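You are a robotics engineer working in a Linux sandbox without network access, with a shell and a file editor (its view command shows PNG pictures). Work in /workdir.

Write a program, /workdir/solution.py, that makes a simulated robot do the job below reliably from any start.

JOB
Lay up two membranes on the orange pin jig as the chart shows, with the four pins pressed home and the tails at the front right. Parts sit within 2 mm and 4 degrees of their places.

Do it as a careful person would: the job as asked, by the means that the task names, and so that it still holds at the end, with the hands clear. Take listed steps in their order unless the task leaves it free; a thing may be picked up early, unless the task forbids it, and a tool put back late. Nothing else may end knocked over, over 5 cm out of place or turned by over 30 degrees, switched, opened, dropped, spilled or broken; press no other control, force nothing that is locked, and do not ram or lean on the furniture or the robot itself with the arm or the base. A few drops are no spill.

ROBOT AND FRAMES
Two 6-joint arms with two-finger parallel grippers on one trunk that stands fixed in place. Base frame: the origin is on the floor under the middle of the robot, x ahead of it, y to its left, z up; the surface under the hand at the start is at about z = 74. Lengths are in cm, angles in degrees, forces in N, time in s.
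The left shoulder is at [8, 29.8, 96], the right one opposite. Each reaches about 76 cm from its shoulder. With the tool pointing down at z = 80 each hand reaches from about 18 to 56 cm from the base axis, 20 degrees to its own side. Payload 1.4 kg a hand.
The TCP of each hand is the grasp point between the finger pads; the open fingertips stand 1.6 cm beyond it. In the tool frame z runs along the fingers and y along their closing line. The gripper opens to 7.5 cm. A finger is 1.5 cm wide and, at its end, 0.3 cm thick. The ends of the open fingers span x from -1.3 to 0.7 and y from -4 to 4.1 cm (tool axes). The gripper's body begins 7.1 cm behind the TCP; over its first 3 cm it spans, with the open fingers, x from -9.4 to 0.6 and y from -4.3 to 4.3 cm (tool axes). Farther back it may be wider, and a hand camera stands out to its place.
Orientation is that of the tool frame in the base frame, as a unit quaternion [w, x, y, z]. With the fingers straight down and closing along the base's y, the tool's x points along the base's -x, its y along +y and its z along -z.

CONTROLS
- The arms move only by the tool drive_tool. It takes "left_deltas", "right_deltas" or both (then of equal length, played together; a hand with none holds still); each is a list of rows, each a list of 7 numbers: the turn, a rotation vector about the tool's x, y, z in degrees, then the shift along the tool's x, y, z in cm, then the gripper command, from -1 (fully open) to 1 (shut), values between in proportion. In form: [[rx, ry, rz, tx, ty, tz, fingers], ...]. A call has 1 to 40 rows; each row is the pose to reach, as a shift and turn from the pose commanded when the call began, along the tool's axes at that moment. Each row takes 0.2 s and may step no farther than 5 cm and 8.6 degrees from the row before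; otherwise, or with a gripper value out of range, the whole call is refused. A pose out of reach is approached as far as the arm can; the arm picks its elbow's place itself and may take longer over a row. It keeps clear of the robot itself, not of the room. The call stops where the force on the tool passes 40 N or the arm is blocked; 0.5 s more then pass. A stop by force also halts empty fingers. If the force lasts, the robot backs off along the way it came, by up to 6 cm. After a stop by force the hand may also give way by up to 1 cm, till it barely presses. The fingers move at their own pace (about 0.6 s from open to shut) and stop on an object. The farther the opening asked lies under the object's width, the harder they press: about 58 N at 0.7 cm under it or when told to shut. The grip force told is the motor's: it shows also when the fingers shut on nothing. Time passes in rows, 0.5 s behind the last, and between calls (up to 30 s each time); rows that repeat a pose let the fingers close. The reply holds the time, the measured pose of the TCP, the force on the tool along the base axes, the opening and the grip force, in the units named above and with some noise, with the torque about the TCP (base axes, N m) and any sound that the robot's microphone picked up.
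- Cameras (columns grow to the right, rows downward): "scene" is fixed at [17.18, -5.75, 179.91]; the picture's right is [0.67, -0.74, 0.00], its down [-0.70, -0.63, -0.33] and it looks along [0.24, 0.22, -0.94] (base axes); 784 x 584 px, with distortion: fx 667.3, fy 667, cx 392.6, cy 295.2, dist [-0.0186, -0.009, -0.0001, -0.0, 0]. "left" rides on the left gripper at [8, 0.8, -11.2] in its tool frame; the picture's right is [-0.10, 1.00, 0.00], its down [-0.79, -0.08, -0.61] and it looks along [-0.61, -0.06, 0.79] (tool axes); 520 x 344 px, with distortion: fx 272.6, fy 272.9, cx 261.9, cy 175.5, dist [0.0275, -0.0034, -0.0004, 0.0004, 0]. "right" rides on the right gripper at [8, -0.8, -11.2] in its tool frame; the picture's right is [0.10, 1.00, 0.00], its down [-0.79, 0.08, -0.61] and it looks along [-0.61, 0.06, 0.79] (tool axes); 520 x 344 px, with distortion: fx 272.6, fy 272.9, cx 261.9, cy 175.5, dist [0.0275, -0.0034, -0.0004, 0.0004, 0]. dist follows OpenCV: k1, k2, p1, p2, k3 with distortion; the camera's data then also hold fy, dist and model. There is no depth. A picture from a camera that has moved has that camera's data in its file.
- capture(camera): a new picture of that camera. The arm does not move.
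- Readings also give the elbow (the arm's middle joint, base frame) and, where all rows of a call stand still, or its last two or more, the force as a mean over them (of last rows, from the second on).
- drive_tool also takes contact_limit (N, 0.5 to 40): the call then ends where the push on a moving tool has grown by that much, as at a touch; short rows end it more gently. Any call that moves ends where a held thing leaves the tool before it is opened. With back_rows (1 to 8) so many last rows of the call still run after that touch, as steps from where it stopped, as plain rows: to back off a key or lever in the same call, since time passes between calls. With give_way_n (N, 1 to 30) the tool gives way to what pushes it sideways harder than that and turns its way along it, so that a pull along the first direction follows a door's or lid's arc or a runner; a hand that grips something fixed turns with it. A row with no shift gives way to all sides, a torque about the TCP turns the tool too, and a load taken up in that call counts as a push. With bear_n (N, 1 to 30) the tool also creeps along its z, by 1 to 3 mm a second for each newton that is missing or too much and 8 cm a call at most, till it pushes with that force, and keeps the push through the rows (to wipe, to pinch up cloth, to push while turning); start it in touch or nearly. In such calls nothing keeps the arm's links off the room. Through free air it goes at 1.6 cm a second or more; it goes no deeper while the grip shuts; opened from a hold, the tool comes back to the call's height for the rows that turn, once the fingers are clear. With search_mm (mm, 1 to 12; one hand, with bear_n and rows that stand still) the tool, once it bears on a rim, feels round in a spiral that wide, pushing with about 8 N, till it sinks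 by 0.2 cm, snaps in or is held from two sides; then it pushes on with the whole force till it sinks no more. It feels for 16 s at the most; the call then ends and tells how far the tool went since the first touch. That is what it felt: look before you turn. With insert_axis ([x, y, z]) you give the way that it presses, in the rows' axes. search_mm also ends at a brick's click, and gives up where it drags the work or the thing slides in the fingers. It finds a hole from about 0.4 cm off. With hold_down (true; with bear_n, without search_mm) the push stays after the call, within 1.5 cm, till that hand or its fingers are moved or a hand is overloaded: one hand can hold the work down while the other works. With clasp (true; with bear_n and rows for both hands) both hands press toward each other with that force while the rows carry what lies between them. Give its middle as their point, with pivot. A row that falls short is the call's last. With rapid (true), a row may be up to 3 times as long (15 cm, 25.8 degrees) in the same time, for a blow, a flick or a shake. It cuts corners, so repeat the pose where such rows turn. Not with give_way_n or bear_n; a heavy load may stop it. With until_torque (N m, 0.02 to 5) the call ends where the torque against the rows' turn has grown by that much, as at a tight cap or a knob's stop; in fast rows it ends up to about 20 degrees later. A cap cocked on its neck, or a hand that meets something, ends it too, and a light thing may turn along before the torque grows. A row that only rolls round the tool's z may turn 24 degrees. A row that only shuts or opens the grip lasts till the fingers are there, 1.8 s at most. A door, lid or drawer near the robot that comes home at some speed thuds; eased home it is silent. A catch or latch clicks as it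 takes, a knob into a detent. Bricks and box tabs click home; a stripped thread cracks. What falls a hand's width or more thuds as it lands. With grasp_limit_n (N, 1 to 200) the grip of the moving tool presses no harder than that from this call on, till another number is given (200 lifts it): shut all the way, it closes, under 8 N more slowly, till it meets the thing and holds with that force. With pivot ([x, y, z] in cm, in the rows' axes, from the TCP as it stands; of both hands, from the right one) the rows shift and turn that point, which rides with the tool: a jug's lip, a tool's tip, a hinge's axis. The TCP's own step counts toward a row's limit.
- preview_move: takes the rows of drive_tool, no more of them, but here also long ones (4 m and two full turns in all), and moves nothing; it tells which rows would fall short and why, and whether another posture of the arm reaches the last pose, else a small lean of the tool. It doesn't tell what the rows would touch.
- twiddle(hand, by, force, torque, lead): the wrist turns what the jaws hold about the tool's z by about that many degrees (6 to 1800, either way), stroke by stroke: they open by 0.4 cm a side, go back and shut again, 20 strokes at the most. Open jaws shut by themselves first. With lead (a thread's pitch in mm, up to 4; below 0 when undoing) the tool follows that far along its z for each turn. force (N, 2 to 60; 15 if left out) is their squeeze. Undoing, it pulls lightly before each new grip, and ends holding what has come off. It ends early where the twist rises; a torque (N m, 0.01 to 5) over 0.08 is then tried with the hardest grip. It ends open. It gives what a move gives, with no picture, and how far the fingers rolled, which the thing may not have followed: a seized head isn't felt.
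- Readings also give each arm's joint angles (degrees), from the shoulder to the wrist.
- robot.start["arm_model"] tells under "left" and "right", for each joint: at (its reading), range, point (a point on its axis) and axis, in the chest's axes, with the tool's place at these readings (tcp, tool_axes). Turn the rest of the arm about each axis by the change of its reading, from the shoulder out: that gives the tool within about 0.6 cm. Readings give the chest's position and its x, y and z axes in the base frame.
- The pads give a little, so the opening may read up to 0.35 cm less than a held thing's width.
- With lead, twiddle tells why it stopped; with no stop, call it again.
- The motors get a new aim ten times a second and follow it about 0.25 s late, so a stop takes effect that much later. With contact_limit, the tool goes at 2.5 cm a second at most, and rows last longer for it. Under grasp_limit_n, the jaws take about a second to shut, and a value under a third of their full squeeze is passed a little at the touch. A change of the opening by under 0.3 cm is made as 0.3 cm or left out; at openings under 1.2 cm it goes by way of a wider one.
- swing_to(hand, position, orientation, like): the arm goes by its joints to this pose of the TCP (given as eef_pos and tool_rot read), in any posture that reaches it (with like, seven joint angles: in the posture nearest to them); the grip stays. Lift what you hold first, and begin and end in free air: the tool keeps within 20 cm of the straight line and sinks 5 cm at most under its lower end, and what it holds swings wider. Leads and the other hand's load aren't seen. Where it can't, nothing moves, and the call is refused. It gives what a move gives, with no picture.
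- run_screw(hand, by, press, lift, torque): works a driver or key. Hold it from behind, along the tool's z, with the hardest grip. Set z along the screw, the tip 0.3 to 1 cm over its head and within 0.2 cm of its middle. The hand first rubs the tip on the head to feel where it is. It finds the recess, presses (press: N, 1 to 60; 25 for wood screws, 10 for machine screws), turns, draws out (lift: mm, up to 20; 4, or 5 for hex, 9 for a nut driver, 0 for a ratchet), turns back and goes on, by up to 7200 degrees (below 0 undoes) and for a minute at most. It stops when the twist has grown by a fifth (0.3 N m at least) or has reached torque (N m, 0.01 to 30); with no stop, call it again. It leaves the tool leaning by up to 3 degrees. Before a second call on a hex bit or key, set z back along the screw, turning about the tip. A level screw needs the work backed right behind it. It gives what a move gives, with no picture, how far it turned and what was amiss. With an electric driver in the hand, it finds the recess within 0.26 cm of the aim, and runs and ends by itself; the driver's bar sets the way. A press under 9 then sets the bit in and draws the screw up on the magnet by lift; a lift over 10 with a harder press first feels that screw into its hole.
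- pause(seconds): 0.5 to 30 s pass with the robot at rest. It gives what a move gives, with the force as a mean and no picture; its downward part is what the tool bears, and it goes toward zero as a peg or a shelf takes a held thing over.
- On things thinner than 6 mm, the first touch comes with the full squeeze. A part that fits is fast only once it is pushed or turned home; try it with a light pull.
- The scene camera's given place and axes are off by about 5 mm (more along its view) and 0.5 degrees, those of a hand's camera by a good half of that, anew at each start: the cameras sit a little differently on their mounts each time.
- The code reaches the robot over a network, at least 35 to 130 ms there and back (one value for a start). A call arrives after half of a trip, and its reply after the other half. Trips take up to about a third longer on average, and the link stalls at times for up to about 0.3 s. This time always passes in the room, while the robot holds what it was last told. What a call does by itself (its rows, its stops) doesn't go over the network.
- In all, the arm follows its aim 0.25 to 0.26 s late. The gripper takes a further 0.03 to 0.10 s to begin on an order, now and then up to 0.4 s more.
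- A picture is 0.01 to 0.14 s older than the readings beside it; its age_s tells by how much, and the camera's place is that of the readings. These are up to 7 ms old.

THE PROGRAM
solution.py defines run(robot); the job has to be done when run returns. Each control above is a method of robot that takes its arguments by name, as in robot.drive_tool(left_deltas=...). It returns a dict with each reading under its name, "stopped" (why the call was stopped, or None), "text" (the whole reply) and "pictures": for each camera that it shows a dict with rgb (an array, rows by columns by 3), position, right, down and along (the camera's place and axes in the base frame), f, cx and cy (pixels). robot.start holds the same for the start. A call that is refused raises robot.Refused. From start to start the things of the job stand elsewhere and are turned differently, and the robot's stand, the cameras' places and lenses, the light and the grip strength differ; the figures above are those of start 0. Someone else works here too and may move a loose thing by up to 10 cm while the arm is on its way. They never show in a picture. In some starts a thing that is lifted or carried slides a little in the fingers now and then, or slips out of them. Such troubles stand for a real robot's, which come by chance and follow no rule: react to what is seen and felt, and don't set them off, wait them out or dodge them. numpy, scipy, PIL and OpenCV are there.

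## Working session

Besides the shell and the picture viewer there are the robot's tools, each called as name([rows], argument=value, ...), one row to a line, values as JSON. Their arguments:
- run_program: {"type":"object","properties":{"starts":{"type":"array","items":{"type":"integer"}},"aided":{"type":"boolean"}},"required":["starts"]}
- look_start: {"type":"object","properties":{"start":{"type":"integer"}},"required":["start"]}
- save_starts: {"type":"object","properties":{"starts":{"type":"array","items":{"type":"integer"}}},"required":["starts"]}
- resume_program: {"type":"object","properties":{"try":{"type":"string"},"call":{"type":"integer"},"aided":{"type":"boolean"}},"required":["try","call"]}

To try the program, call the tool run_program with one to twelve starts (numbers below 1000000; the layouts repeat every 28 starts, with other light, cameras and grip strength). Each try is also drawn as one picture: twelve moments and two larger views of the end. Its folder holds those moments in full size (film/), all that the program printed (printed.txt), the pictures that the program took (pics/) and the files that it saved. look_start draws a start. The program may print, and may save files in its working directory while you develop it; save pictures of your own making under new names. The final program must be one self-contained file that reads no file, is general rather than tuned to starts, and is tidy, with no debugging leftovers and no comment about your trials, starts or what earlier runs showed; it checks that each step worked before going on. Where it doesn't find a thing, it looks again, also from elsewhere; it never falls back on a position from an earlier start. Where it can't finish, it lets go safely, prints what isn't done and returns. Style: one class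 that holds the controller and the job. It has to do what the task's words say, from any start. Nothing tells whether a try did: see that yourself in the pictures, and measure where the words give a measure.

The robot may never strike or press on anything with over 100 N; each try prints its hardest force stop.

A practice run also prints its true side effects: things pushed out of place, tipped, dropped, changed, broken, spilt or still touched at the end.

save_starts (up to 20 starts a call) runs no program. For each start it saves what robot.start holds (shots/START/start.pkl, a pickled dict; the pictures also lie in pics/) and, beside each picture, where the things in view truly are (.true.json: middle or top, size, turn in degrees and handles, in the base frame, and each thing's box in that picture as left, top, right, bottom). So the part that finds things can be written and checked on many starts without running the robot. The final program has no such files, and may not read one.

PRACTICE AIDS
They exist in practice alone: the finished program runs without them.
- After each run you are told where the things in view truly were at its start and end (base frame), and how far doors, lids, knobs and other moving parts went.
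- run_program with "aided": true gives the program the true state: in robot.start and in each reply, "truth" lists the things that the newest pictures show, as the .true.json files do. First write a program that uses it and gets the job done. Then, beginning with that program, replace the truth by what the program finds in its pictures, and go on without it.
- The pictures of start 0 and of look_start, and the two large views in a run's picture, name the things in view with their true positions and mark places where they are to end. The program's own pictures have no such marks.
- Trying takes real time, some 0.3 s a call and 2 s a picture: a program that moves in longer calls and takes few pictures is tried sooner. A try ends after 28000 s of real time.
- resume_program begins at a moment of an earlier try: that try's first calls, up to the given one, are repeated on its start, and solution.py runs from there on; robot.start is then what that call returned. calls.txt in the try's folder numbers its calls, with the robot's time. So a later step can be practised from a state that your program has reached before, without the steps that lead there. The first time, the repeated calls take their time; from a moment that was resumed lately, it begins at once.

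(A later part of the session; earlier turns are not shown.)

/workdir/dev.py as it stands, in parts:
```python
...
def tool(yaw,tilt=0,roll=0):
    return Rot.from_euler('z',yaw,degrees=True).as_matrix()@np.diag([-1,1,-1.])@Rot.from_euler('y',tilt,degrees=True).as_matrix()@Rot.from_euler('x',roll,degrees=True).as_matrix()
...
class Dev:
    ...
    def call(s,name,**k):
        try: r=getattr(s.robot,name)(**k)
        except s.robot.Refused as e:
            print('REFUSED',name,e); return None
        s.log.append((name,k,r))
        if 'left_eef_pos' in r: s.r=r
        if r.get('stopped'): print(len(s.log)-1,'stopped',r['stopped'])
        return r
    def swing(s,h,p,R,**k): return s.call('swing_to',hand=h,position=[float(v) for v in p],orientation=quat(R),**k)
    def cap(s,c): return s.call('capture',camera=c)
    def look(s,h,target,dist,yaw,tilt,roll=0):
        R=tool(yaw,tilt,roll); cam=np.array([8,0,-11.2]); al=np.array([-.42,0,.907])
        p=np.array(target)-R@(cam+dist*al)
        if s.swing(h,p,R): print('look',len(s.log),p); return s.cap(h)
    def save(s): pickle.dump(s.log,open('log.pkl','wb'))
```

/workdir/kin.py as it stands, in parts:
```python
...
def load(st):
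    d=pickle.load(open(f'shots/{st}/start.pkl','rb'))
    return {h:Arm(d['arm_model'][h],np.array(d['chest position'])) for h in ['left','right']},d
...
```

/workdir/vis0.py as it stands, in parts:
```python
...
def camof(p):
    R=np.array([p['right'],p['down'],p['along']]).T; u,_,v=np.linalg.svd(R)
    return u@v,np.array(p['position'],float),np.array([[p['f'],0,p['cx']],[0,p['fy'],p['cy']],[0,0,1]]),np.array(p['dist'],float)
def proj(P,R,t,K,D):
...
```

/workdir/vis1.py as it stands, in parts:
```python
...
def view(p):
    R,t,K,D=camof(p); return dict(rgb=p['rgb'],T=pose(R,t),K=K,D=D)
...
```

View /workdir/pics/a.png

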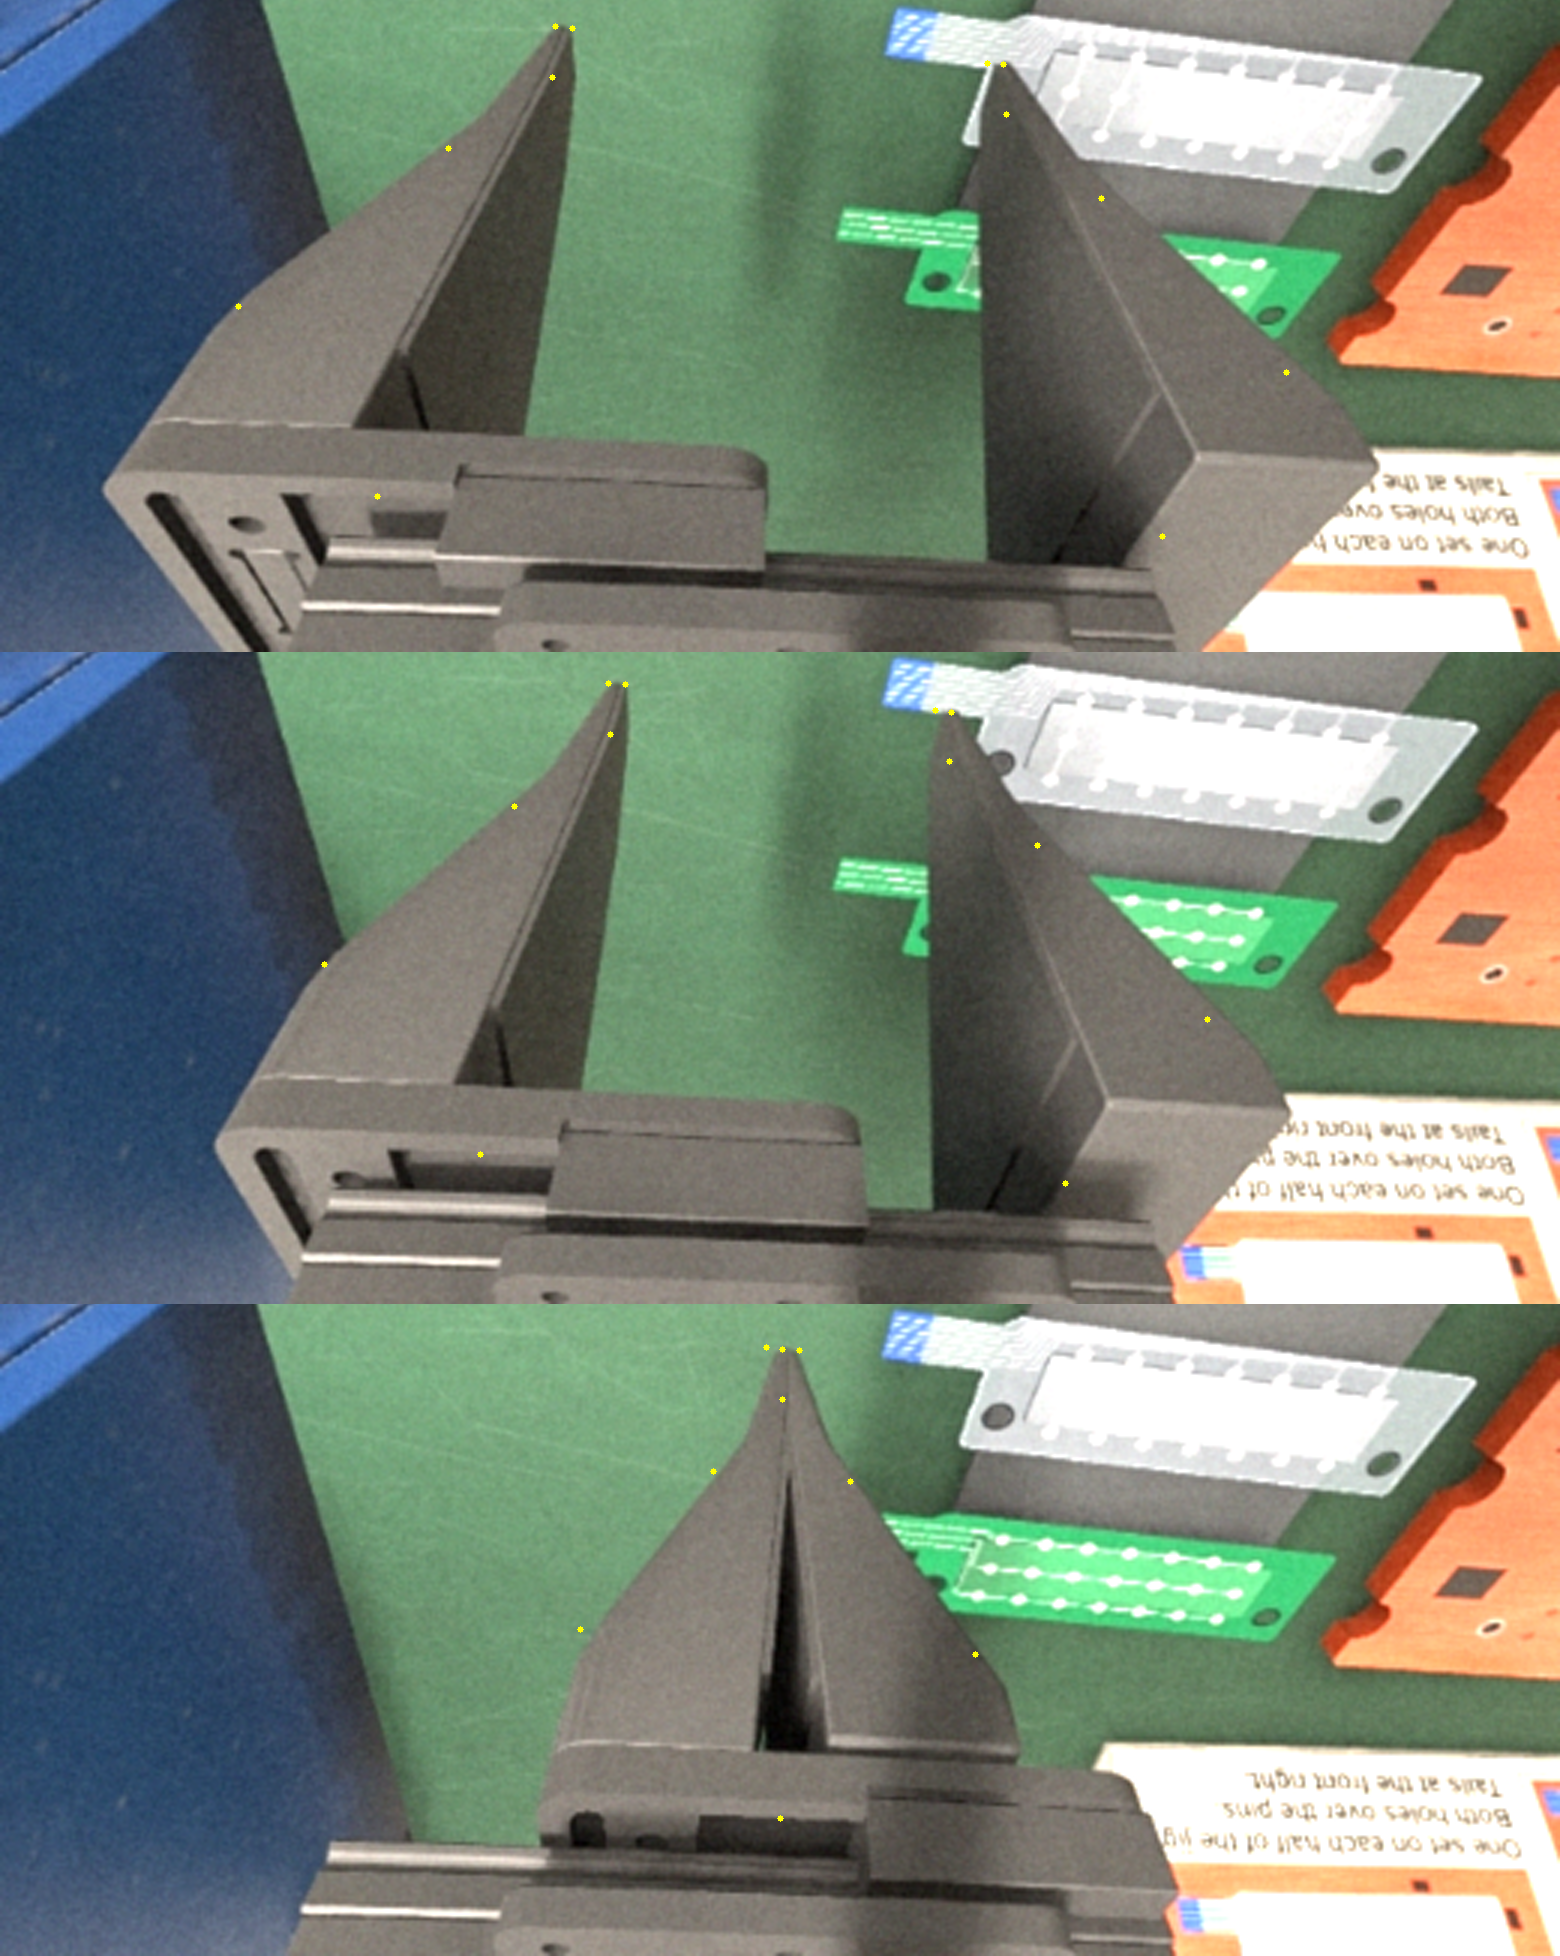

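```bash
cd /workdir; cat > p1_vision.py <<'E'
"""Lay up two keypad membranes on the pin jig.

Lengths are in cm and angles in degrees.  Poses are 4 x 4 matrices.  A part's own frame lies in
its top face: x along it toward the tails, y toward the pin holes, z up.
"""
import itertools
from types import SimpleNamespace

import cv2
import numpy as np
from numpy.linalg import inv, norm
from scipy import fft
from scipy.spatial.transform import Rotation

TABLE_Z = 74.0
PLATE_Z = 75.2                          # top of the jig and of the pin block
REST_Z = 76.05                          # a film on its rest
HALVES = ((-1.2, -4.2), (-1.2, 4.2))    # middles of the two lay-ups on the jig
HOLES = ((-7.9, 1.3), (7.9, 1.3))       # pin holes of a film
SOCKETS = (-5.1, -1.7, 1.7, 5.1)        # pin places along the block
LAYERS = ("green", "white", "clear")
PIN_LENGTH, PIN_RADIUS, PIN_DEPTH = 3.0, 0.4, 1.0
FILM_WIDTH = 5.6
OPEN = 7.5


# ---------------------------------------------------------------- poses

def pose(rotation=None, position=(0, 0, 0)):
    matrix = np.eye(4)
    if rotation is not None:
        matrix[:3, :3] = rotation
    matrix[:3, 3] = position
    return matrix


def shift(x=0.0, y=0.0, z=0.0):
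    return pose(None, (x, y, z))


def turn(x=0.0, y=0.0, z=0.0):
    """The pose turned by this rotation vector."""
    return pose(cv2.Rodrigues(np.radians([x, y, z]))[0])


def level(x, y, z, yaw):
    return shift(x, y, z) @ turn(z=yaw)


def rotation_vector(matrix):
    return Rotation.from_matrix(matrix[:3, :3]).as_rotvec(degrees=True)


def yaw_of(matrix):
    return float(np.degrees(np.arctan2(matrix[1, 0], matrix[0, 0])))


def tilt_of(matrix):
    return float(np.degrees(np.arccos(np.clip(matrix[2, 2], -1, 1))))


def wrap(angle):
    return (angle + 180) % 360 - 180


def apply(matrix, points):
    return np.asarray(points, float) @ matrix[:3, :3].T + matrix[:3, 3]


def upright(matrix):
    """The nearest proper rotation."""
    left, _, right = np.linalg.svd(matrix)
    return left @ right


# ---------------------------------------------------------------- edge models of the parts
# A model is a table of edge points: x, y, the normal toward the brighter side, and a group.

OUTLINE, DOTS, MARKS = 0, 1, 2


def circle_edges(x, y, radius, bright, group, count=6):
    angle = (np.arange(count) + 0.5) * 2 * np.pi / count
    out = np.c_[np.cos(angle), np.sin(angle)]
    return np.c_[[x, y] + radius * out, -out if bright else out, np.full(count, group)]


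def line_edges(start, end, group, step=0.6):
    """An edge that has its brighter side on the left."""
    start, end = np.array(start, float), np.array(end, float)
    length = norm(end - start)
    count = max(2, round(length / step))
    along = (end - start) / length
    points = start + np.outer((np.arange(count) + 0.5) / count, end - start)
    return np.c_[points, np.tile([-along[1], along[0], group], (count, 1))]


def box_edges(x0, x1, y0, y1, bright, group, step=0.6):
    corners = [(x0, y0), (x1, y0), (x1, y1), (x0, y1)][::1 if bright else -1]
    return np.vstack([line_edges(corners[i - 1], corners[i], group, step) for i in range(4)])


def dot_edges(x, y, radius, bright):
    return np.vstack([circle_edges(x + 1.9 * i, y + 1.7 * j, radius, bright, DOTS)
                      for i in range(-3, 4) for j in (-1, 0, 1)])


def film_model(kind):
    sides = [((-8.7, -2.8), (8.3, -2.8)), ((8.7, 2.8), (-8.7, 2.8)), ((-9, 2.5), (-9, -2.5))]
    if kind == "white":
        sides += [((9, -2.3), (9, 2.5))]
    else:
        sides += [((9, -0.4), (9, 2.5)), ((9.2, -2.4), (12.7, -2.4)), ((12.7, -0.6), (9.2, -0.6)),
                  ((12.8, -2.3), (12.8, -0.7))]
    parts = [line_edges(a, b, OUTLINE) for a, b in sides]
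    parts += [dot_edges(0, 0, 0.4, False) if kind == "white" else dot_edges(0, 0, 0.27, True)]
    parts += [circle_edges(x, y, 0.6, False, MARKS, 16) for x, y in HOLES]
    return np.vstack(parts)


def jig_model():
    parts = [line_edges((-12.5, -8.8), (12.5, -8.8), OUTLINE), line_edges((12.5, 8.8), (-12.5, 8.8), OUTLINE)]
    for low, high in ((-8.4, -4.4), (-1.3, 4.0), (7.1, 8.4)):
        parts += [line_edges((13, low), (13, high), OUTLINE, 0.4), line_edges((-13, high), (-13, low), OUTLINE, 0.4)]
    for x, y in HALVES:
        parts += [dot_edges(x, y, 0.23, False)]
        for x0, x1, y0, y1 in ((9.6, 12, -2.5, -0.5), (-10.1, -9.3, 0.6, 1.8), (-10.1, -9.3, -2.2, -1),
                               (-4.6, -3.4, -3.8, -3.1)):
            parts += [box_edges(x + x0, x + x1, y + y0, y + y1, False, MARKS, 0.35)]
    return np.vstack(parts)


MODELS = {"jig": jig_model(), "block": box_edges(-7, 7, -2, 2, True, OUTLINE, 0.35),
          **{kind: film_model(kind) for kind in LAYERS}}


# ---------------------------------------------------------------- pictures

def make_view(picture):
    """A picture with its lens, its camera's pose as read, and its brightness gradients."""
    rgb = np.asarray(picture["rgb"])[..., :3].astype(np.float32)
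    grey = cv2.GaussianBlur(rgb @ np.float32([0.4, 0.4, 0.2]), (0, 0), 0.7)
    scale = 1 / (8 * (cv2.GaussianBlur(grey, (0, 0), 3) + 25))
    axes = np.array([picture["right"], picture["down"], picture["along"]], float).T
    dist = np.zeros(5) if picture.get("dist") is None else np.array(picture["dist"], float)
    return SimpleNamespace(
        rgb=rgb, grey=grey, pose=pose(upright(axes), picture["position"]), dist=dist,
        focal=np.array([picture["f"], picture.get("fy", picture["f"])]),
        centre=np.array([picture["cx"], picture["cy"]]), hidden=np.zeros(grey.shape, np.uint8),
        gradient=np.dstack([cv2.Sobel(grey, -1, 1, 0) * scale, cv2.Sobel(grey, -1, 0, 1) * scale]))


def project(view, points):
    """Pixels of points that are given in the camera's frame."""
    depth = np.maximum(points[..., 2], 0.1)
    x, y = np.clip(points[..., 0] / depth, -1.8, 1.8), np.clip(points[..., 1] / depth, -1.8, 1.8)
    k1, k2, p1, p2, _ = view.dist
    r2 = x * x + y * y
    gain = 1 + r2 * (k1 + k2 * r2)
    bent = np.stack([x * gain + 2 * p1 * x * y + p2 * (r2 + 2 * x * x),
                     y * gain + 2 * p2 * x * y + p1 * (r2 + 2 * y * y)], -1)
    return bent * view.focal + view.centre


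def rays(view, pixels):
    """Directions in the camera's frame, with z = 1."""
    lens = np.array([[view.focal[0], 0, view.centre[0]], [0, view.focal[1], view.centre[1]], [0, 0, 1]])
    flat = cv2.undistortPoints(np.asarray(pixels, float).reshape(-1, 1, 2), lens, view.dist)[:, 0]
    return np.c_[flat, np.ones(len(flat))]


def sample(image, pixels):
    pixels = np.asarray(pixels, np.float32)
    grid = pixels if pixels.ndim == 3 else pixels[None]
    values = cv2.remap(image, grid[..., 0], grid[..., 1], cv2.INTER_LINEAR, borderMode=cv2.BORDER_REPLICATE)
    return values if pixels.ndim == 3 else values[0]


def in_sight(view, pixels, margin=2):
    rows, columns = view.grey.shape
    inside = ((pixels >= margin) & (pixels <= (columns - 1 - margin, rows - 1 - margin))).all(-1)
    return inside & (sample(view.hidden, pixels) == 0)


def hide(view, frame, points, margin=3):
    """Mark the outline of these points (of a frame given in the camera's) as hidden."""
    hull = cv2.convexHull(np.round(project(view, apply(frame, points))).astype(np.int32))
    cv2.fillConvexPoly(view.hidden, hull, 255)
    cv2.polylines(view.hidden, [hull], True, 255, 2 * margin + 1)


def hide_fingers(view, tool, width):
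    for side in (-1, 1):
        for piece in (((0.5, 0, 1.6), (0.5, 0.25, 1.6), (-0.6, 0, 1.6), (0.5, 0.85, -1.6), (-9.4, 0, -7.1)),
                      ((0.5, 0, -1.6), (0.5, 0.85, -1.6), (0.5, 2.4, -5), (0.5, 2.7, -6.3), (0.5, 2.4, -9),
                       (-9.4, 0, -7.1))):
            hide(view, tool, [(x, side * (width / 2 + y), z) for x, y, z in piece])
    hide(view, tool, [(0.5, y, z) for y in (-4.5, 4.5) for z in (-6.3, -9.5)])


def plane_pixels(view, plane, half, density):
    """Pixels of a square grid in a plane (given in the camera's frame)."""
    xs, ys = (np.arange(-round(h * density), round(h * density) + 1) / density for h in half)
    x, y = np.meshgrid(xs, ys)
    return project(view, apply(plane, np.dstack([x, y, 0 * x])))


def colour_at(view, frame, points):
    """The median colour at those of the points that can be seen, or None."""
    pixels = project(view, apply(frame, points))
    pixels = pixels[in_sight(view, pixels)]
    return np.median(sample(view.rgb, pixels), axis=0) if len(pixels) else None


def edge_matches(view, points, across, reach):
    """For each edge point: its pixel, its normal, and how far along that the picture's edge lies."""
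    pixels = project(view, points)
    steps = project(view, points + 0.05 * across[0]) - pixels
    tangent = project(view, points + 0.05 * across[1]) - pixels
    normal = tangent[:, ::-1] * (1, -1) / (norm(tangent, axis=1)[:, None] + 1e-9)
    per_cm = (steps * normal).sum(1) / 0.05
    normal *= np.sign(per_cm)[:, None]
    span = np.maximum(reach * abs(per_cm), 2.0)
    places = np.linspace(-1, 1, 25)
    gradient = sample(view.gradient, pixels[:, None] + (span[:, None] * places)[..., None] * normal[:, None])
    rise = (gradient * normal[:, None]).sum(-1)
    middle = rise[:, 1:-1]
    peak = (middle >= rise[:, :-2]) & (middle > rise[:, 2:]) & (middle > 0.7 * norm(gradient[:, 1:-1], axis=-1))
    merit = peak * np.sqrt(np.maximum(middle, 0)) * np.exp(-places[1:-1] ** 2)
    best, rows = merit.argmax(1), np.arange(len(points))
    before, at, after = rise[rows, best], rise[rows, best + 1], rise[rows, best + 2]
    fine = (after - before) / np.maximum(2 * (2 * at - before - after), 1e-9)
    offset = (places[best + 1] + np.clip(fine, -0.5, 0.5) * (places[1] - places[0])) * span
    strength = np.where(peak[rows, best], at, 0)
    return pixels, normal, offset, strength, span


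def track(view, frame, model, tilt=5.0, height=1.0, reaches=(0.6, 0.4, 0.25, 0.15)):
    """Fit a model's pose (in the camera's frame) to the edges near it.

    `tilt` and `height` tell how far the given plane may be off."""
    flat = np.zeros((len(model), 1))
    points, outward = np.c_[model[:, :2], flat], np.c_[model[:, 2:4], flat]
    sideways = np.cross([0, 0, 1], outward)
    stiffness = np.diag(1 / np.array([np.radians(tilt), np.radians(tilt), 0.2, 2, 2, height]) ** 2)
    moved = np.zeros(6)
    for reach in reaches + reaches[-1:]:
        across = (outward @ frame[:3, :3].T, sideways @ frame[:3, :3].T)
        pixels, normal, offset, strength, span = edge_matches(view, apply(frame, points), across, reach)
        seen = in_sight(view, pixels)
        found = seen & (strength > 0.008)
        if found.sum() < 10:
            return None
        inside = apply(frame, points[found])
        pull = normal[found] * view.focal / inside[:, 2:]
        slope = np.c_[pull, -(pull * inside[:, :2]).sum(1) / inside[:, 2]] @ frame[:3, :3]
        jacobian = np.c_[np.cross(points[found], slope), slope]
        trust = np.clip(strength[found] / 0.03, 0, 1) / 0.5 ** 2
        step, weight = np.zeros(6), trust
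        for softness in (0.8, 0.4, 0.25, 0.18):
            miss = offset[found] - jacobian @ step
            weight = trust / (1 + (miss / (softness * span[found])) ** 2) ** 2
            information = jacobian.T @ (weight[:, None] * jacobian)
            step = np.linalg.solve(information + stiffness, jacobian.T @ (weight * offset[found]) - stiffness @ moved)
        moved += step
        frame = frame @ pose(cv2.Rodrigues(step[:3])[0], step[3:])
    hit = found & (abs(offset) < 1.0)
    share = [hit[model[:, 4] == group].sum() / max(1, (seen & (model[:, 4] == group)).sum())
             for group in (OUTLINE, DOTS, MARKS)]
    worth = np.where(model[:, 4] == MARKS, 2, 1)
    return SimpleNamespace(frame=frame, hit=hit, seen=seen, share=share, information=information,
                           fit=hit.sum() / seen.sum(), score=float(worth @ (1.7 * hit - 0.7 * seen)))


def search(view, plane, model, radius, yaws, count=3, density=4):
    """The best few rough poses of a model in a plane, within `radius` (x, y) of the plane's origin."""
    size = norm(model[:, :2], axis=1).max()
    half = np.array(radius, float) + size + 1
    pixels = plane_pixels(view, plane, half, 2 * density)
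    grey = cv2.GaussianBlur(np.log(sample(view.grey, pixels) + 25), (0, 0), 1.2)[::2, ::2]
    field = (cv2.Sobel(grey, -1, 1, 0) + 1j * cv2.Sobel(grey, -1, 0, 1)) / 8
    field *= in_sight(view, pixels[::2, ::2]) / (abs(field) + 0.03)
    shape = [fft.next_fast_len(n) for n in grey.shape]
    spectrum = fft.fft2(field.astype(np.complex64), shape)
    waves = np.add.outer(fft.fftfreq(shape[0]) ** 2, fft.fftfreq(shape[1]) ** 2)
    spectrum *= np.exp(-2 * (np.pi * 0.7) ** 2 * waves).astype(np.float32)
    middle = np.array(grey.shape[::-1]) // 2
    low = middle - np.round(np.array(radius) * density).astype(int)
    window = (slice(low[1], 2 * middle[1] - low[1] + 1), slice(low[0], 2 * middle[0] - low[0] + 1))
    scores = []
    for yaw in yaws:
        spin = np.exp(1j * np.radians(yaw))
        places = (model[:, 0] + 1j * model[:, 1]) * spin * density
        template = np.zeros(shape, np.complex64)
        np.add.at(template, (np.round(places.imag).astype(int), np.round(places.real).astype(int)),
                  (model[:, 2] + 1j * model[:, 3]) * spin)
        scores.append(fft.ifft2(spectrum * np.conj(fft.fft2(template))).real[window])
    scores = np.array(scores) / len(model)
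    results = []
    for _ in range(count):
        index, row, column = np.unravel_index(scores.argmax(), scores.shape)
        x, y = (low + (column, row) - middle) / density
        results.append((float(scores[index, row, column]), plane @ level(x, y, 0, yaws[index])))
        alike = abs(wrap(np.array(yaws) - yaws[index])) < 15
        scores[alike, max(0, row - density):row + density + 1, max(0, column - density):column + density + 1] = -1
    return results


def kind_fits(view, frame, kind):
    """Whether the colour of a fitted part is that of its kind."""
    if kind == "block":
        points = [(x, y, 0) for x in np.linspace(-6.4, 6.4, 9) for y in (-1.5, 1.5)]
    elif kind == "jig":
        points = [(x, y, 0) for x in np.linspace(-12, 12, 13) for y in (-8.3, 0, 8)]
    else:
        points = [(x, y, 0) for x in np.arange(-4.75, 5, 1.9) for y in (-0.85, 0.85)]
    colour = colour_at(view, frame, points)
    if colour is None:
        return False
    red, green, blue = colour + 5
    if kind == "jig":
        return red > 1.25 * green and red > 1.4 * blue
    if kind == "green":
        return green > 1.3 * red
    return green < 1.3 * red and (kind != "block" or (red < 1.35 * blue and green > 80))
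E
cat > t3.py <<'E'
import sys,time,json,pickle
from p1_vision import *
from PIL import Image
np.set_printoptions(precision=2,suppress=True,linewidth=200)
NAMES={'pin jig':'jig','pin block':'block','green keypad film':'green','white spacer film':'white','clear keypad film':'clear'}
def truth(s):
    T={}
    for c in ['scene','left','right']:
        for t in json.load(open(f'shots/{s}/pics/000_{c}.true.json'))['things']:
            if t['name'] in NAMES: T[(t['name'],tuple(t['centre']))]=t
    return [(NAMES[t['name']],tpose(t)) for t in T.values()]
def tpose(t):
    k=NAMES[t['name']]; W=level(*t['centre'][:2],t['foot_top_z'][1]-(.05 if k in LAYERS else 0),t['yaw'])
    return W@shift(-1.9) if k in('green','clear') else W
def toolpose(r,h):
    q=r[h+'_tool_rot']; return pose(Rotation.from_quat(list(q[1:])+[q[0]]).as_matrix(),r[h+'_eef_pos'])
def draw(view,fits,scale=2):
    im=cv2.resize(view.rgb.astype(np.uint8),None,fx=scale,fy=scale,interpolation=cv2.INTER_CUBIC)
    for f,m in fits:
        uv=project(view,apply(f.frame,np.c_[m[:,:2],np.zeros(len(m))]))
        for u,h,s in zip(uv,f.hit,f.seen):
            if s: cv2.circle(im,tuple(int(round((a+.5)*scale-.5)) for a in u),1,(0,255,255) if h else (255,0,255),-1)
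    return im
if __name__=='__main__':
  for s in range(0,28):
    d=pickle.load(open(f'shots/{s}/start.pkl','rb')); T=truth(s)
    for h in ['left','right']:
        v=make_view(d['pictures'][h]); hide_fingers(v,inv(v.pose)@toolpose(d,h),7.5)
        for k,W in T:
            M=inv(v.pose)@W; m=MODELS[k]
            vis=in_sight(v,project(v,apply(M,np.c_[m[:,:2],np.zeros(len(m))]))).mean()
            if vis<.7 or k not in('jig','green'): continue
            t=time.time(); c=[]
            for a in(-3,0,3):
              for b in (-3,0,3):
                C=v.pose.copy(); C[:3,:3]=turn(a,b)[:3,:3]@C[:3,:3]
                c+=search(v,inv(C)@W,m,(5,5),np.arange(-9,10,3.),2)
            c.sort(key=lambda x:-x[0]); fs=[f for f in (track(v,M,m) for _,M in c[:5]) if f]
            f=max(fs,key=lambda f:f.score); C=W@inv(f.frame)
            E=C@inv(v.pose); tp=toolpose(d,h)[:3,3]
            print(s,h[0],k,'%.2f %.2f'%(c[0][0],f.fit),np.array(f.share),'tcp',apply(E,tp)-tp,'rot',rotation_vector(E),'%.1fs'%(time.time()-t))
E
python3 t3.py
```

```text
1 l jig 0.28 0.99 [1.   0.99 1.  ] tcp [-0.   -0.95 -0.33] rot [-0.47 -2.31 -1.93] 0.2s
1 l green 0.45 0.99 [0.98 1.   0.89] tcp [ 0.24 -0.78  0.07] rot [-0.48 -1.37 -2.15] 0.2s
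2 l green 0.43 0.99 [1.   0.98 1.  ] tcp [ 9.23  0.81 -0.15] rot [-1.71  2.46  4.26] 0.2s
2 l green 0.40 0.93 [0.97 0.93 0.84] tcp [-0.09 -0.21  0.27] rot [-1.66  1.77  3.86] 0.2s
3 l jig 0.47 1.00 [1. 1. 1.] tcp [-0.5   0.81  0.8 ] rot [1.7  5.21 3.79] 0.2s
3 l green 0.44 0.96 [0.87 1.   1.  ] tcp [-0.38  0.72  0.7 ] rot [1.92 5.63 3.6 ] 0.2s
4 l jig 0.48 1.00 [1. 1. 1.] tcp [0.02 0.11 0.03] rot [ 0.76 -0.56 -1.41] 0.2s
4 l green 0.45 0.99 [1.   1.   0.94] tcp [ 0.12  0.07 -0.26] rot [ 1.06 -0.41 -1.51] 0.1s
4 l green 0.47 0.98 [0.97 1.   0.85] tcp [0.17 0.14 0.61] rot [ 1.06 -0.06 -1.59] 0.1s
4 r jig 0.35 1.00 [1. 1. 1.] tcp [ 0.77 -0.55  0.01] rot [-2.12  2.45 -5.57] 0.2s
4 r green 0.47 0.98 [0.97 1.   0.91] tcp [ 0.78 -0.84 -0.03] rot [-1.47  2.45 -5.41] 0.2s
5 l jig 0.45 1.00 [1. 1. 1.] tcp [-0.05  0.16 -0.27] rot [0.69 0.27 1.86] 0.2s
5 l green 0.50 0.94 [0.85 1.   0.94] tcp [-0.    0.13 -0.39] rot [0.97 0.41 1.66] 0.2s
5 l green 0.32 0.89 [0.71 0.98 0.94] tcp [-0.49  0.36  0.14] rot [ 0.95 -0.16  1.84] 0.2s
5 r jig 0.38 0.98 [1.   0.96 0.98] tcp [-0.08  0.32  0.01] rot [-0.38 -0.82  1.15] 0.2s
6 l jig 0.45 1.00 [1. 1. 1.] tcp [ 0.24  0.09 -0.47] rot [0.04 1.03 0.72] 0.2s
6 l green 0.55 0.96 [0.91 1.   0.94] tcp [ 0.38  0.03 -0.29] rot [0.17 1.37 0.8 ] 0.1s
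6 l green 0.45 0.89 [0.84 0.94 0.81] tcp [-0.03  0.03  0.08] rot [0.26 1.66 1.25] 0.1s
6 r jig 0.30 0.99 [1.   0.99 0.98] tcp [ 0.23 -0.97 -0.6 ] rot [-2.15  2.29  2.5 ] 0.2s
7 l jig 0.41 0.98 [1.   0.98 0.97] tcp [ 0.2   0.43 -0.08] rot [-0.68  1.46 -1.37] 0.2s
7 l green 0.48 0.96 [0.91 1.   0.94] tcp [ 0.33  0.39 -0.35] rot [-0.34  1.3  -1.07] 0.1s
7 l green 0.41 0.94 [0.88 0.95 1.  ] tcp [ 0.51  0.43 -0.37] rot [-1.2   1.74 -1.62] 0.2s
7 r jig 0.39 1.00 [1. 1. 1.] tcp [ 0.01  1.05 -0.61] rot [ 0.93 -3.19 -1.13] 0.2s
8 l jig 0.41 1.00 [1. 1. 1.] tcp [-0.05  0.47 -0.02] rot [ 1.95  0.89 -2.81] 0.2s
8 l green 0.42 0.93 [0.8 1.  1. ] tcp [ 0.09  0.52 -0.02] rot [ 2.29  1.39 -3.05] 0.2s
8 r jig 0.43 1.00 [1. 1. 1.] tcp [ 0.17 -0.35 -0.34] rot [-0.39  1.7   1.26] 0.2s
8 r green 0.42 0.92 [0.82 1.   0.94] tcp [ 0.4  -0.35 -0.09] rot [-0.62  2.44  1.  ] 0.2s
9 l jig 0.33 0.99 [1.   0.98 1.  ] tcp [-0.02  0.36  0.09] rot [3.93 1.91 1.26] 0.3s
9 l green 0.41 0.97 [0.92 1.   1.  ] tcp [0.02 0.22 0.16] rot [3.87 2.1  1.99] 0.2s
9 l green 0.31 0.94 [0.91 0.94 1.  ] tcp [0.44 0.33 0.02] rot [3.62 2.33 1.18] 0.2s
10 l jig 0.44 1.00 [1.   1.   0.99] tcp [ 0.14  0.35 -0.14] rot [-0.3   1.25 -0.42] 0.3s
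10 l green 0.45 0.93 [0.84 0.98 0.88] tcp [ 0.43  0.28 -0.35] rot [ 0.2   1.66 -0.1 ] 0.2s
10 r jig 0.36 0.99 [1.   0.97 1.  ] tcp [-0.48  1.13 -0.34] rot [ 2.62 -1.42  4.65] 0.2s
11 l jig 0.47 1.00 [1. 1. 1.] tcp [-0.38 -0.15  0.09] rot [-2.21 -2.29 -2.8 ] 0.2s
11 l green 0.38 0.94 [0.82 1.   1.  ] tcp [-0.3  -0.    0.26] rot [-2.43 -1.8  -3.2 ] 0.1s
12 l jig 0.42 1.00 [1.   0.99 1.  ] tcp [ 0.55 -0.15 -0.84] rot [ 1.65 -1.9   0.73] 0.2s
12 l green 0.55 0.94 [0.86 1.   0.94] tcp [ 0.6  -0.04 -0.7 ] rot [ 1.68 -1.37  0.25] 0.1s
12 l green 0.33 0.97 [0.96 0.98 1.  ] tcp [ 0.41 -0.18 -0.99] rot [ 1.56 -2.17  0.65] 0.2s
12 r jig 0.36 0.97 [0.96 0.96 0.99] tcp [ 0.21 -0.3  -0.16] rot [ 0.17 -0.48 -2.24] 0.3s
13 l jig 0.31 0.97 [0.99 0.97 0.94] tcp [ 0.1   0.28 -0.4 ] rot [ 0.02  0.07 -0.14] 0.3s
14 l jig 0.39 1.00 [1. 1. 1.] tcp [ 0.24 -0.2  -0.21] rot [-0.62  2.1   2.01] 0.2s
14 l green 0.30 0.97 [0.96 0.96 1.  ] tcp [ 7.78 -5.12 -0.88] rot [0.22 1.68 1.88] 0.1s
14 l green 0.37 0.95 [0.82 1.   1.  ] tcp [ 0.37  0.01 -0.53] rot [-0.79  1.73  1.62] 0.1s
14 r jig 0.32 1.00 [1.   1.   0.99] tcp [ 0.3   0.35 -0.83] rot [-1.35 -1.44  0.59] 0.2s
15 l jig 0.39 1.00 [1.   1.   0.99] tcp [ 0.05  0.51 -0.29] rot [1.46 0.44 1.46] 0.2s
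15 l green 0.40 0.93 [1.   0.9  0.88] tcp [-0.09  0.53  0.29] rot [1.44 1.22 1.7 ] 0.1s
16 l jig 0.46 1.00 [1. 1. 1.] tcp [-0.67  0.03  0.43] rot [ 1.74 -0.12  2.49] 0.2s
16 l green 0.46 0.96 [0.89 1.   0.97] tcp [-0.58 -0.05  0.18] rot [2.13 0.04 2.35] 0.2s
16 l green 0.41 0.89 [0.85 0.9  0.91] tcp [-0.61  0.12  0.54] rot [1.53 0.47 2.63] 0.2s
16 r jig 0.41 1.00 [1.   1.   0.99] tcp [ 0.32 -0.59 -0.5 ] rot [-2.72  1.11 -0.94] 0.2s
16 r green 0.45 0.89 [0.72 1.   0.9 ] tcp [ 0.55 -0.52 -0.31] rot [-3.27  2.04 -0.78] 0.2s
17 l jig 0.40 1.00 [1. 1. 1.] tcp [ 0.02 -0.18 -0.33] rot [-1.59 -0.14  2.61] 0.2s
17 l green 0.46 0.97 [0.96 0.97 0.97] tcp [ 0.53 -0.03 -0.17] rot [-1.78  0.61  2.21] 0.1s
18 l jig 0.45 1.00 [0.99 1.   1.  ] tcp [ 0.35  0.3  -0.04] rot [ 3.36  0.23 -2.17] 0.2s
18 l green 0.53 0.96 [0.89 1.   1.  ] tcp [0.55 0.31 0.22] rot [ 3.18  0.8  -2.21] 0.1s
18 r jig 0.43 0.99 [1.   0.98 0.99] tcp [ 0.    1.36 -0.27] rot [ 3.82 -3.09 -0.69] 0.2s
19 l jig 0.43 1.00 [1. 1. 1.] tcp [-0.29 -0.4  -0.25] rot [-0.97 -0.57  1.73] 0.2s
19 l green 0.45 1.00 [1. 1. 1.] tcp [-0.32 -0.26  0.07] rot [-1.26 -0.14  1.49] 0.1s
19 l green 0.39 0.89 [0.76 0.94 1.  ] tcp [-0.79 -0.4   0.61] rot [-0.4  -0.36  2.1 ] 0.1s
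20 l jig 0.38 1.00 [1.   1.   0.99] tcp [ 0.02  0.16 -0.3 ] rot [1.93 0.99 0.59] 0.2s
20 l green 0.48 0.94 [0.84 1.   1.  ] tcp [ 0.17  0.23 -0.23] rot [2.35 1.31 0.44] 0.1s
20 r jig 0.38 0.99 [1.   0.97 1.  ] tcp [ 0.49  0.89 -0.33] rot [-0.44 -4.02 -1.9 ] 0.2s
21 l jig 0.34 0.98 [1.   0.98 0.98] tcp [ 0.34  0.23 -0.21] rot [ 1.06 -0.56  2.75] 0.2s
22 l jig 0.25 0.92 [1.   0.88 0.97] tcp [-0.7   0.48  0.4 ] rot [ 1.74 -3.88  0.59] 0.3s
23 l jig 0.35 1.00 [1. 1. 1.] tcp [ 0.07 -0.12 -0.17] rot [ 0.49  0.83 -4.97] 0.2s
23 l green 0.36 0.91 [0.79 0.99 0.88] tcp [ 0.44 -0.21 -0.45] rot [ 0.9   0.94 -4.55] 0.2s
23 l green 0.45 0.97 [1.   0.94 1.  ] tcp [ 8.91  2.07 -0.81] rot [-0.09  0.94 -4.92] 0.2s
24 l jig 0.42 1.00 [1. 1. 1.] tcp [-0.06  0.83 -0.04] rot [3.03 1.98 4.06] 0.2s
24 l green 0.50 0.97 [0.98 0.96 1.  ] tcp [ 9.58  1.04 -0.42] rot [3.61 3.24 4.19] 0.2s
24 l green 0.31 0.94 [0.93 0.93 1.  ] tcp [-0.48  1.13  0.58] rot [3.05 2.32 4.14] 0.2s
24 r jig 0.40 1.00 [1. 1. 1.] tcp [ 0.11 -0.1  -0.42] rot [-3.16 -0.98 -1.42] 0.2s
25 l jig 0.39 1.00 [1. 1. 1.] tcp [-0.31 -0.    0.16] rot [-0.46 -2.76  1.42] 0.2s
25 l green 0.45 0.94 [0.85 1.   0.95] tcp [-0.09 -0.13 -0.04] rot [-0.01 -2.78  1.66] 0.2s
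25 l green 0.42 0.85 [0.91 0.85 0.68] tcp [-0.12  0.22  0.79] rot [-0.28 -1.85  1.13] 0.1s
26 l jig 0.37 1.00 [1. 1. 1.] tcp [-0.09 -0.27 -0.11] rot [-0.03 -2.25 -1.34] 0.2s
26 l green 0.39 0.91 [0.72 1.   1.  ] tcp [ 0.22 -0.18  0.  ] rot [-0.28 -1.67 -1.03] 0.2s
26 r jig 0.47 1.00 [1. 1. 1.] tcp [-0.05 -0.26  0.03] rot [-0.66 -0.17  0.35] 0.3s
27 l jig 0.39 0.99 [1.   0.99 1.  ] tcp [ 0.52  0.49 -0.67] rot [ 3.21  0.66 -1.98] 0.3s
27 l green 0.51 0.99 [1.   1.   0.94] tcp [ 0.67  0.4  -0.71] rot [ 3.39  0.68 -1.72] 0.2s
27 l green 0.34 0.90 [0.96 0.9  0.69] tcp [ 0.46  0.53 -0.18] rot [ 3.4   1.11 -1.94] 0.2s
```

```bash
cd /workdir; cat > solution.py <<'E'
import sys; sys.path.insert(0,'/workdir')
from dev import *
def run(robot):
    sys.stdout=open('out.txt','w')
    d=Dev(robot)
    T={t['name']:t for t in robot.start['truth']}
    d.swing('right',[25,-40,100],tool(0))
    j=np.array(T['pin jig']['centre'])
    h='left'
    for yaw,tilt,roll in [(0,0,0),(0,-25,0),(0,15,0),(-45,0,0),(-90,0,0),(-90,-25,0),(-90,0,12),(-45,-20,0),(40,0,0),(80,0,0),(80,20,0),(0,0,0)]:
        d.look(h,j+[0,0,.6],22,yaw,tilt,roll)
    d.swing(h,j+[3,0,7],tool(0)); d.cap(h)
    for ax in (3,4,5):
        for s in (.1,.1,.1,.3,-.1,-.1,-.1,-.3):
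            row=[0,0,0,0,0,0,-1]; row[ax]=s
            d.call('drive_tool',left_deltas=[row]); d.cap(h)
    for ax in (0,1,2):
        for s in (1,1,-1,-1):
            row=[0,0,0,0,0,0,-1]; row[ax]=s
            d.call('drive_tool',left_deltas=[row]); d.cap(h)
    d.call('pause',seconds=2); d.cap(h)
    d.save()
E
cat > t4.py <<'E'
from t3 import *
log=pickle.load(open(sys.argv[1]+'/log.pkl','rb'))
W=[tpose(t) for t in log[0][2]['truth'] if t['name']=='pin jig'][0]; m=MODELS['jig']
prev=None
for n,k,r in log:
    if 'left_eef_pos' in r: last=r; ln,lk=n,k
    if n=='capture':
        h=k['camera']; v=make_view(r['pictures'][h]); Tl=toolpose(last,h); hide_fingers(v,inv(v.pose)@Tl,last[h+'_width'])
        c=[]
        for a in(-3,0,3):
              for b in (-3,0,3):
                C=v.pose.copy(); C[:3,:3]=turn(a,b)[:3,:3]@C[:3,:3]
                c+=search(v,inv(C)@W,m,(5,5),np.arange(-9,10,3.),2)
        c.sort(key=lambda x:-x[0]); fs=[f for f in (track(v,M,m) for _,M in c[:5]) if f]
        f=max(fs,key=lambda f:f.score); C=W@inv(f.frame); E=C@inv(v.pose); tp=Tl[:3,3]; Tt=E@Tl
        if ln=='swing_to': print('%.2f'%f.fit,'q',np.round(last[h+'_joint angles']),'miss',tp-lk['position'],'tcp',Tt[:3,3]-tp,'rot',rotation_vector(E),'toolrot',rotation_vector(inv(Tl)@Tt))
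        else:
            a=inv(prev[0])@Tl; b=inv(prev[1])@Tt
            print(last['t'],lk.get('left_deltas',[[0]])[0][:6],'read',a[:3,3],rotation_vector(a),'true',b[:3,3],rotation_vector(b),last[h+'_force'])
        prev=(Tl,Tt)
E
```

```text
(no output)
```

run_program(starts=[3], aided=true)

```text
start 3: the program ran to its end; ended at 53 s after 100 calls; force stops 0; side effects: none; picture: runs/007_start3/film.png
truly, at the start (base frame, cm): pin jig middle [43.5, 9.0, 74.6], turned -90.0 degrees; clear keypad film middle [29.4, 36.8, 76.0], turned -89.0 degrees; green keypad film middle [38.4, 36.9, 76.0], turned -89.0 degrees; white spacer film middle [47.4, 39.0, 76.0], turned -89.0 degrees; white spacer film middle [36.1, -18.6, 76.0], turned -103.0 degrees; clear keypad film middle [44.4, -22.5, 76.0], turned -103.0 degrees; green keypad film middle [53.2, -24.6, 76.0], turned -103.0 degrees; register pin middle [29.2, 17.0, 75.7], turned -87.0 degrees; register pin middle [29.3, 13.6, 75.7], turned -87.0 degrees; register pin middle [29.5, 10.2, 75.7], turned -87.0 degrees; register pin middle [29.7, 6.8, 75.7], turned -87.0 degrees; pin block middle [29.4, 11.9, 74.6], turned -87.0 degrees; film rest middle [38.4, 38.8, 75.0], turned -89.0 degrees; film rest middle [44.9, -20.7, 75.0], turned -103.0 degrees; lay-up chart middle [71.7, 17.2, 87.3], turned -87.0 degrees; digital scale middle [59.8, -75.0, 96.9], turned -90.0 degrees
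truly, at the end (base frame, cm): pin jig middle [43.5, 9.0, 74.6], turned -90.0 degrees; clear keypad film middle [29.4, 36.8, 76.0], turned -89.0 degrees; green keypad film middle [38.4, 36.9, 76.0], turned -89.0 degrees; white spacer film middle [47.4, 39.0, 76.0], turned -89.0 degrees; white spacer film middle [36.1, -18.6, 76.0], turned -103.0 degrees; clear keypad film middle [44.4, -22.5, 76.0], turned -103.0 degrees; green keypad film middle [53.2, -24.6, 76.0], turned -103.0 degrees; register pin middle [29.2, 17.0, 75.7], turned -87.0 degrees; register pin middle [29.3, 13.6, 75.7], turned -87.0 degrees; register pin middle [29.5, 10.2, 75.7], turned -87.0 degrees; register pin middle [29.7, 6.8, 75.7], turned -87.0 degrees; pin block middle [29.4, 11.9, 74.6], turned -87.0 degrees; lay-up chart middle [71.7, 17.2, 87.3], turned -87.0 degrees; film rest middle [38.4, 38.8, 75.0], turned -89.0 degrees; film rest middle [44.9, -20.7, 75.0], turned -103.0 degrees
```

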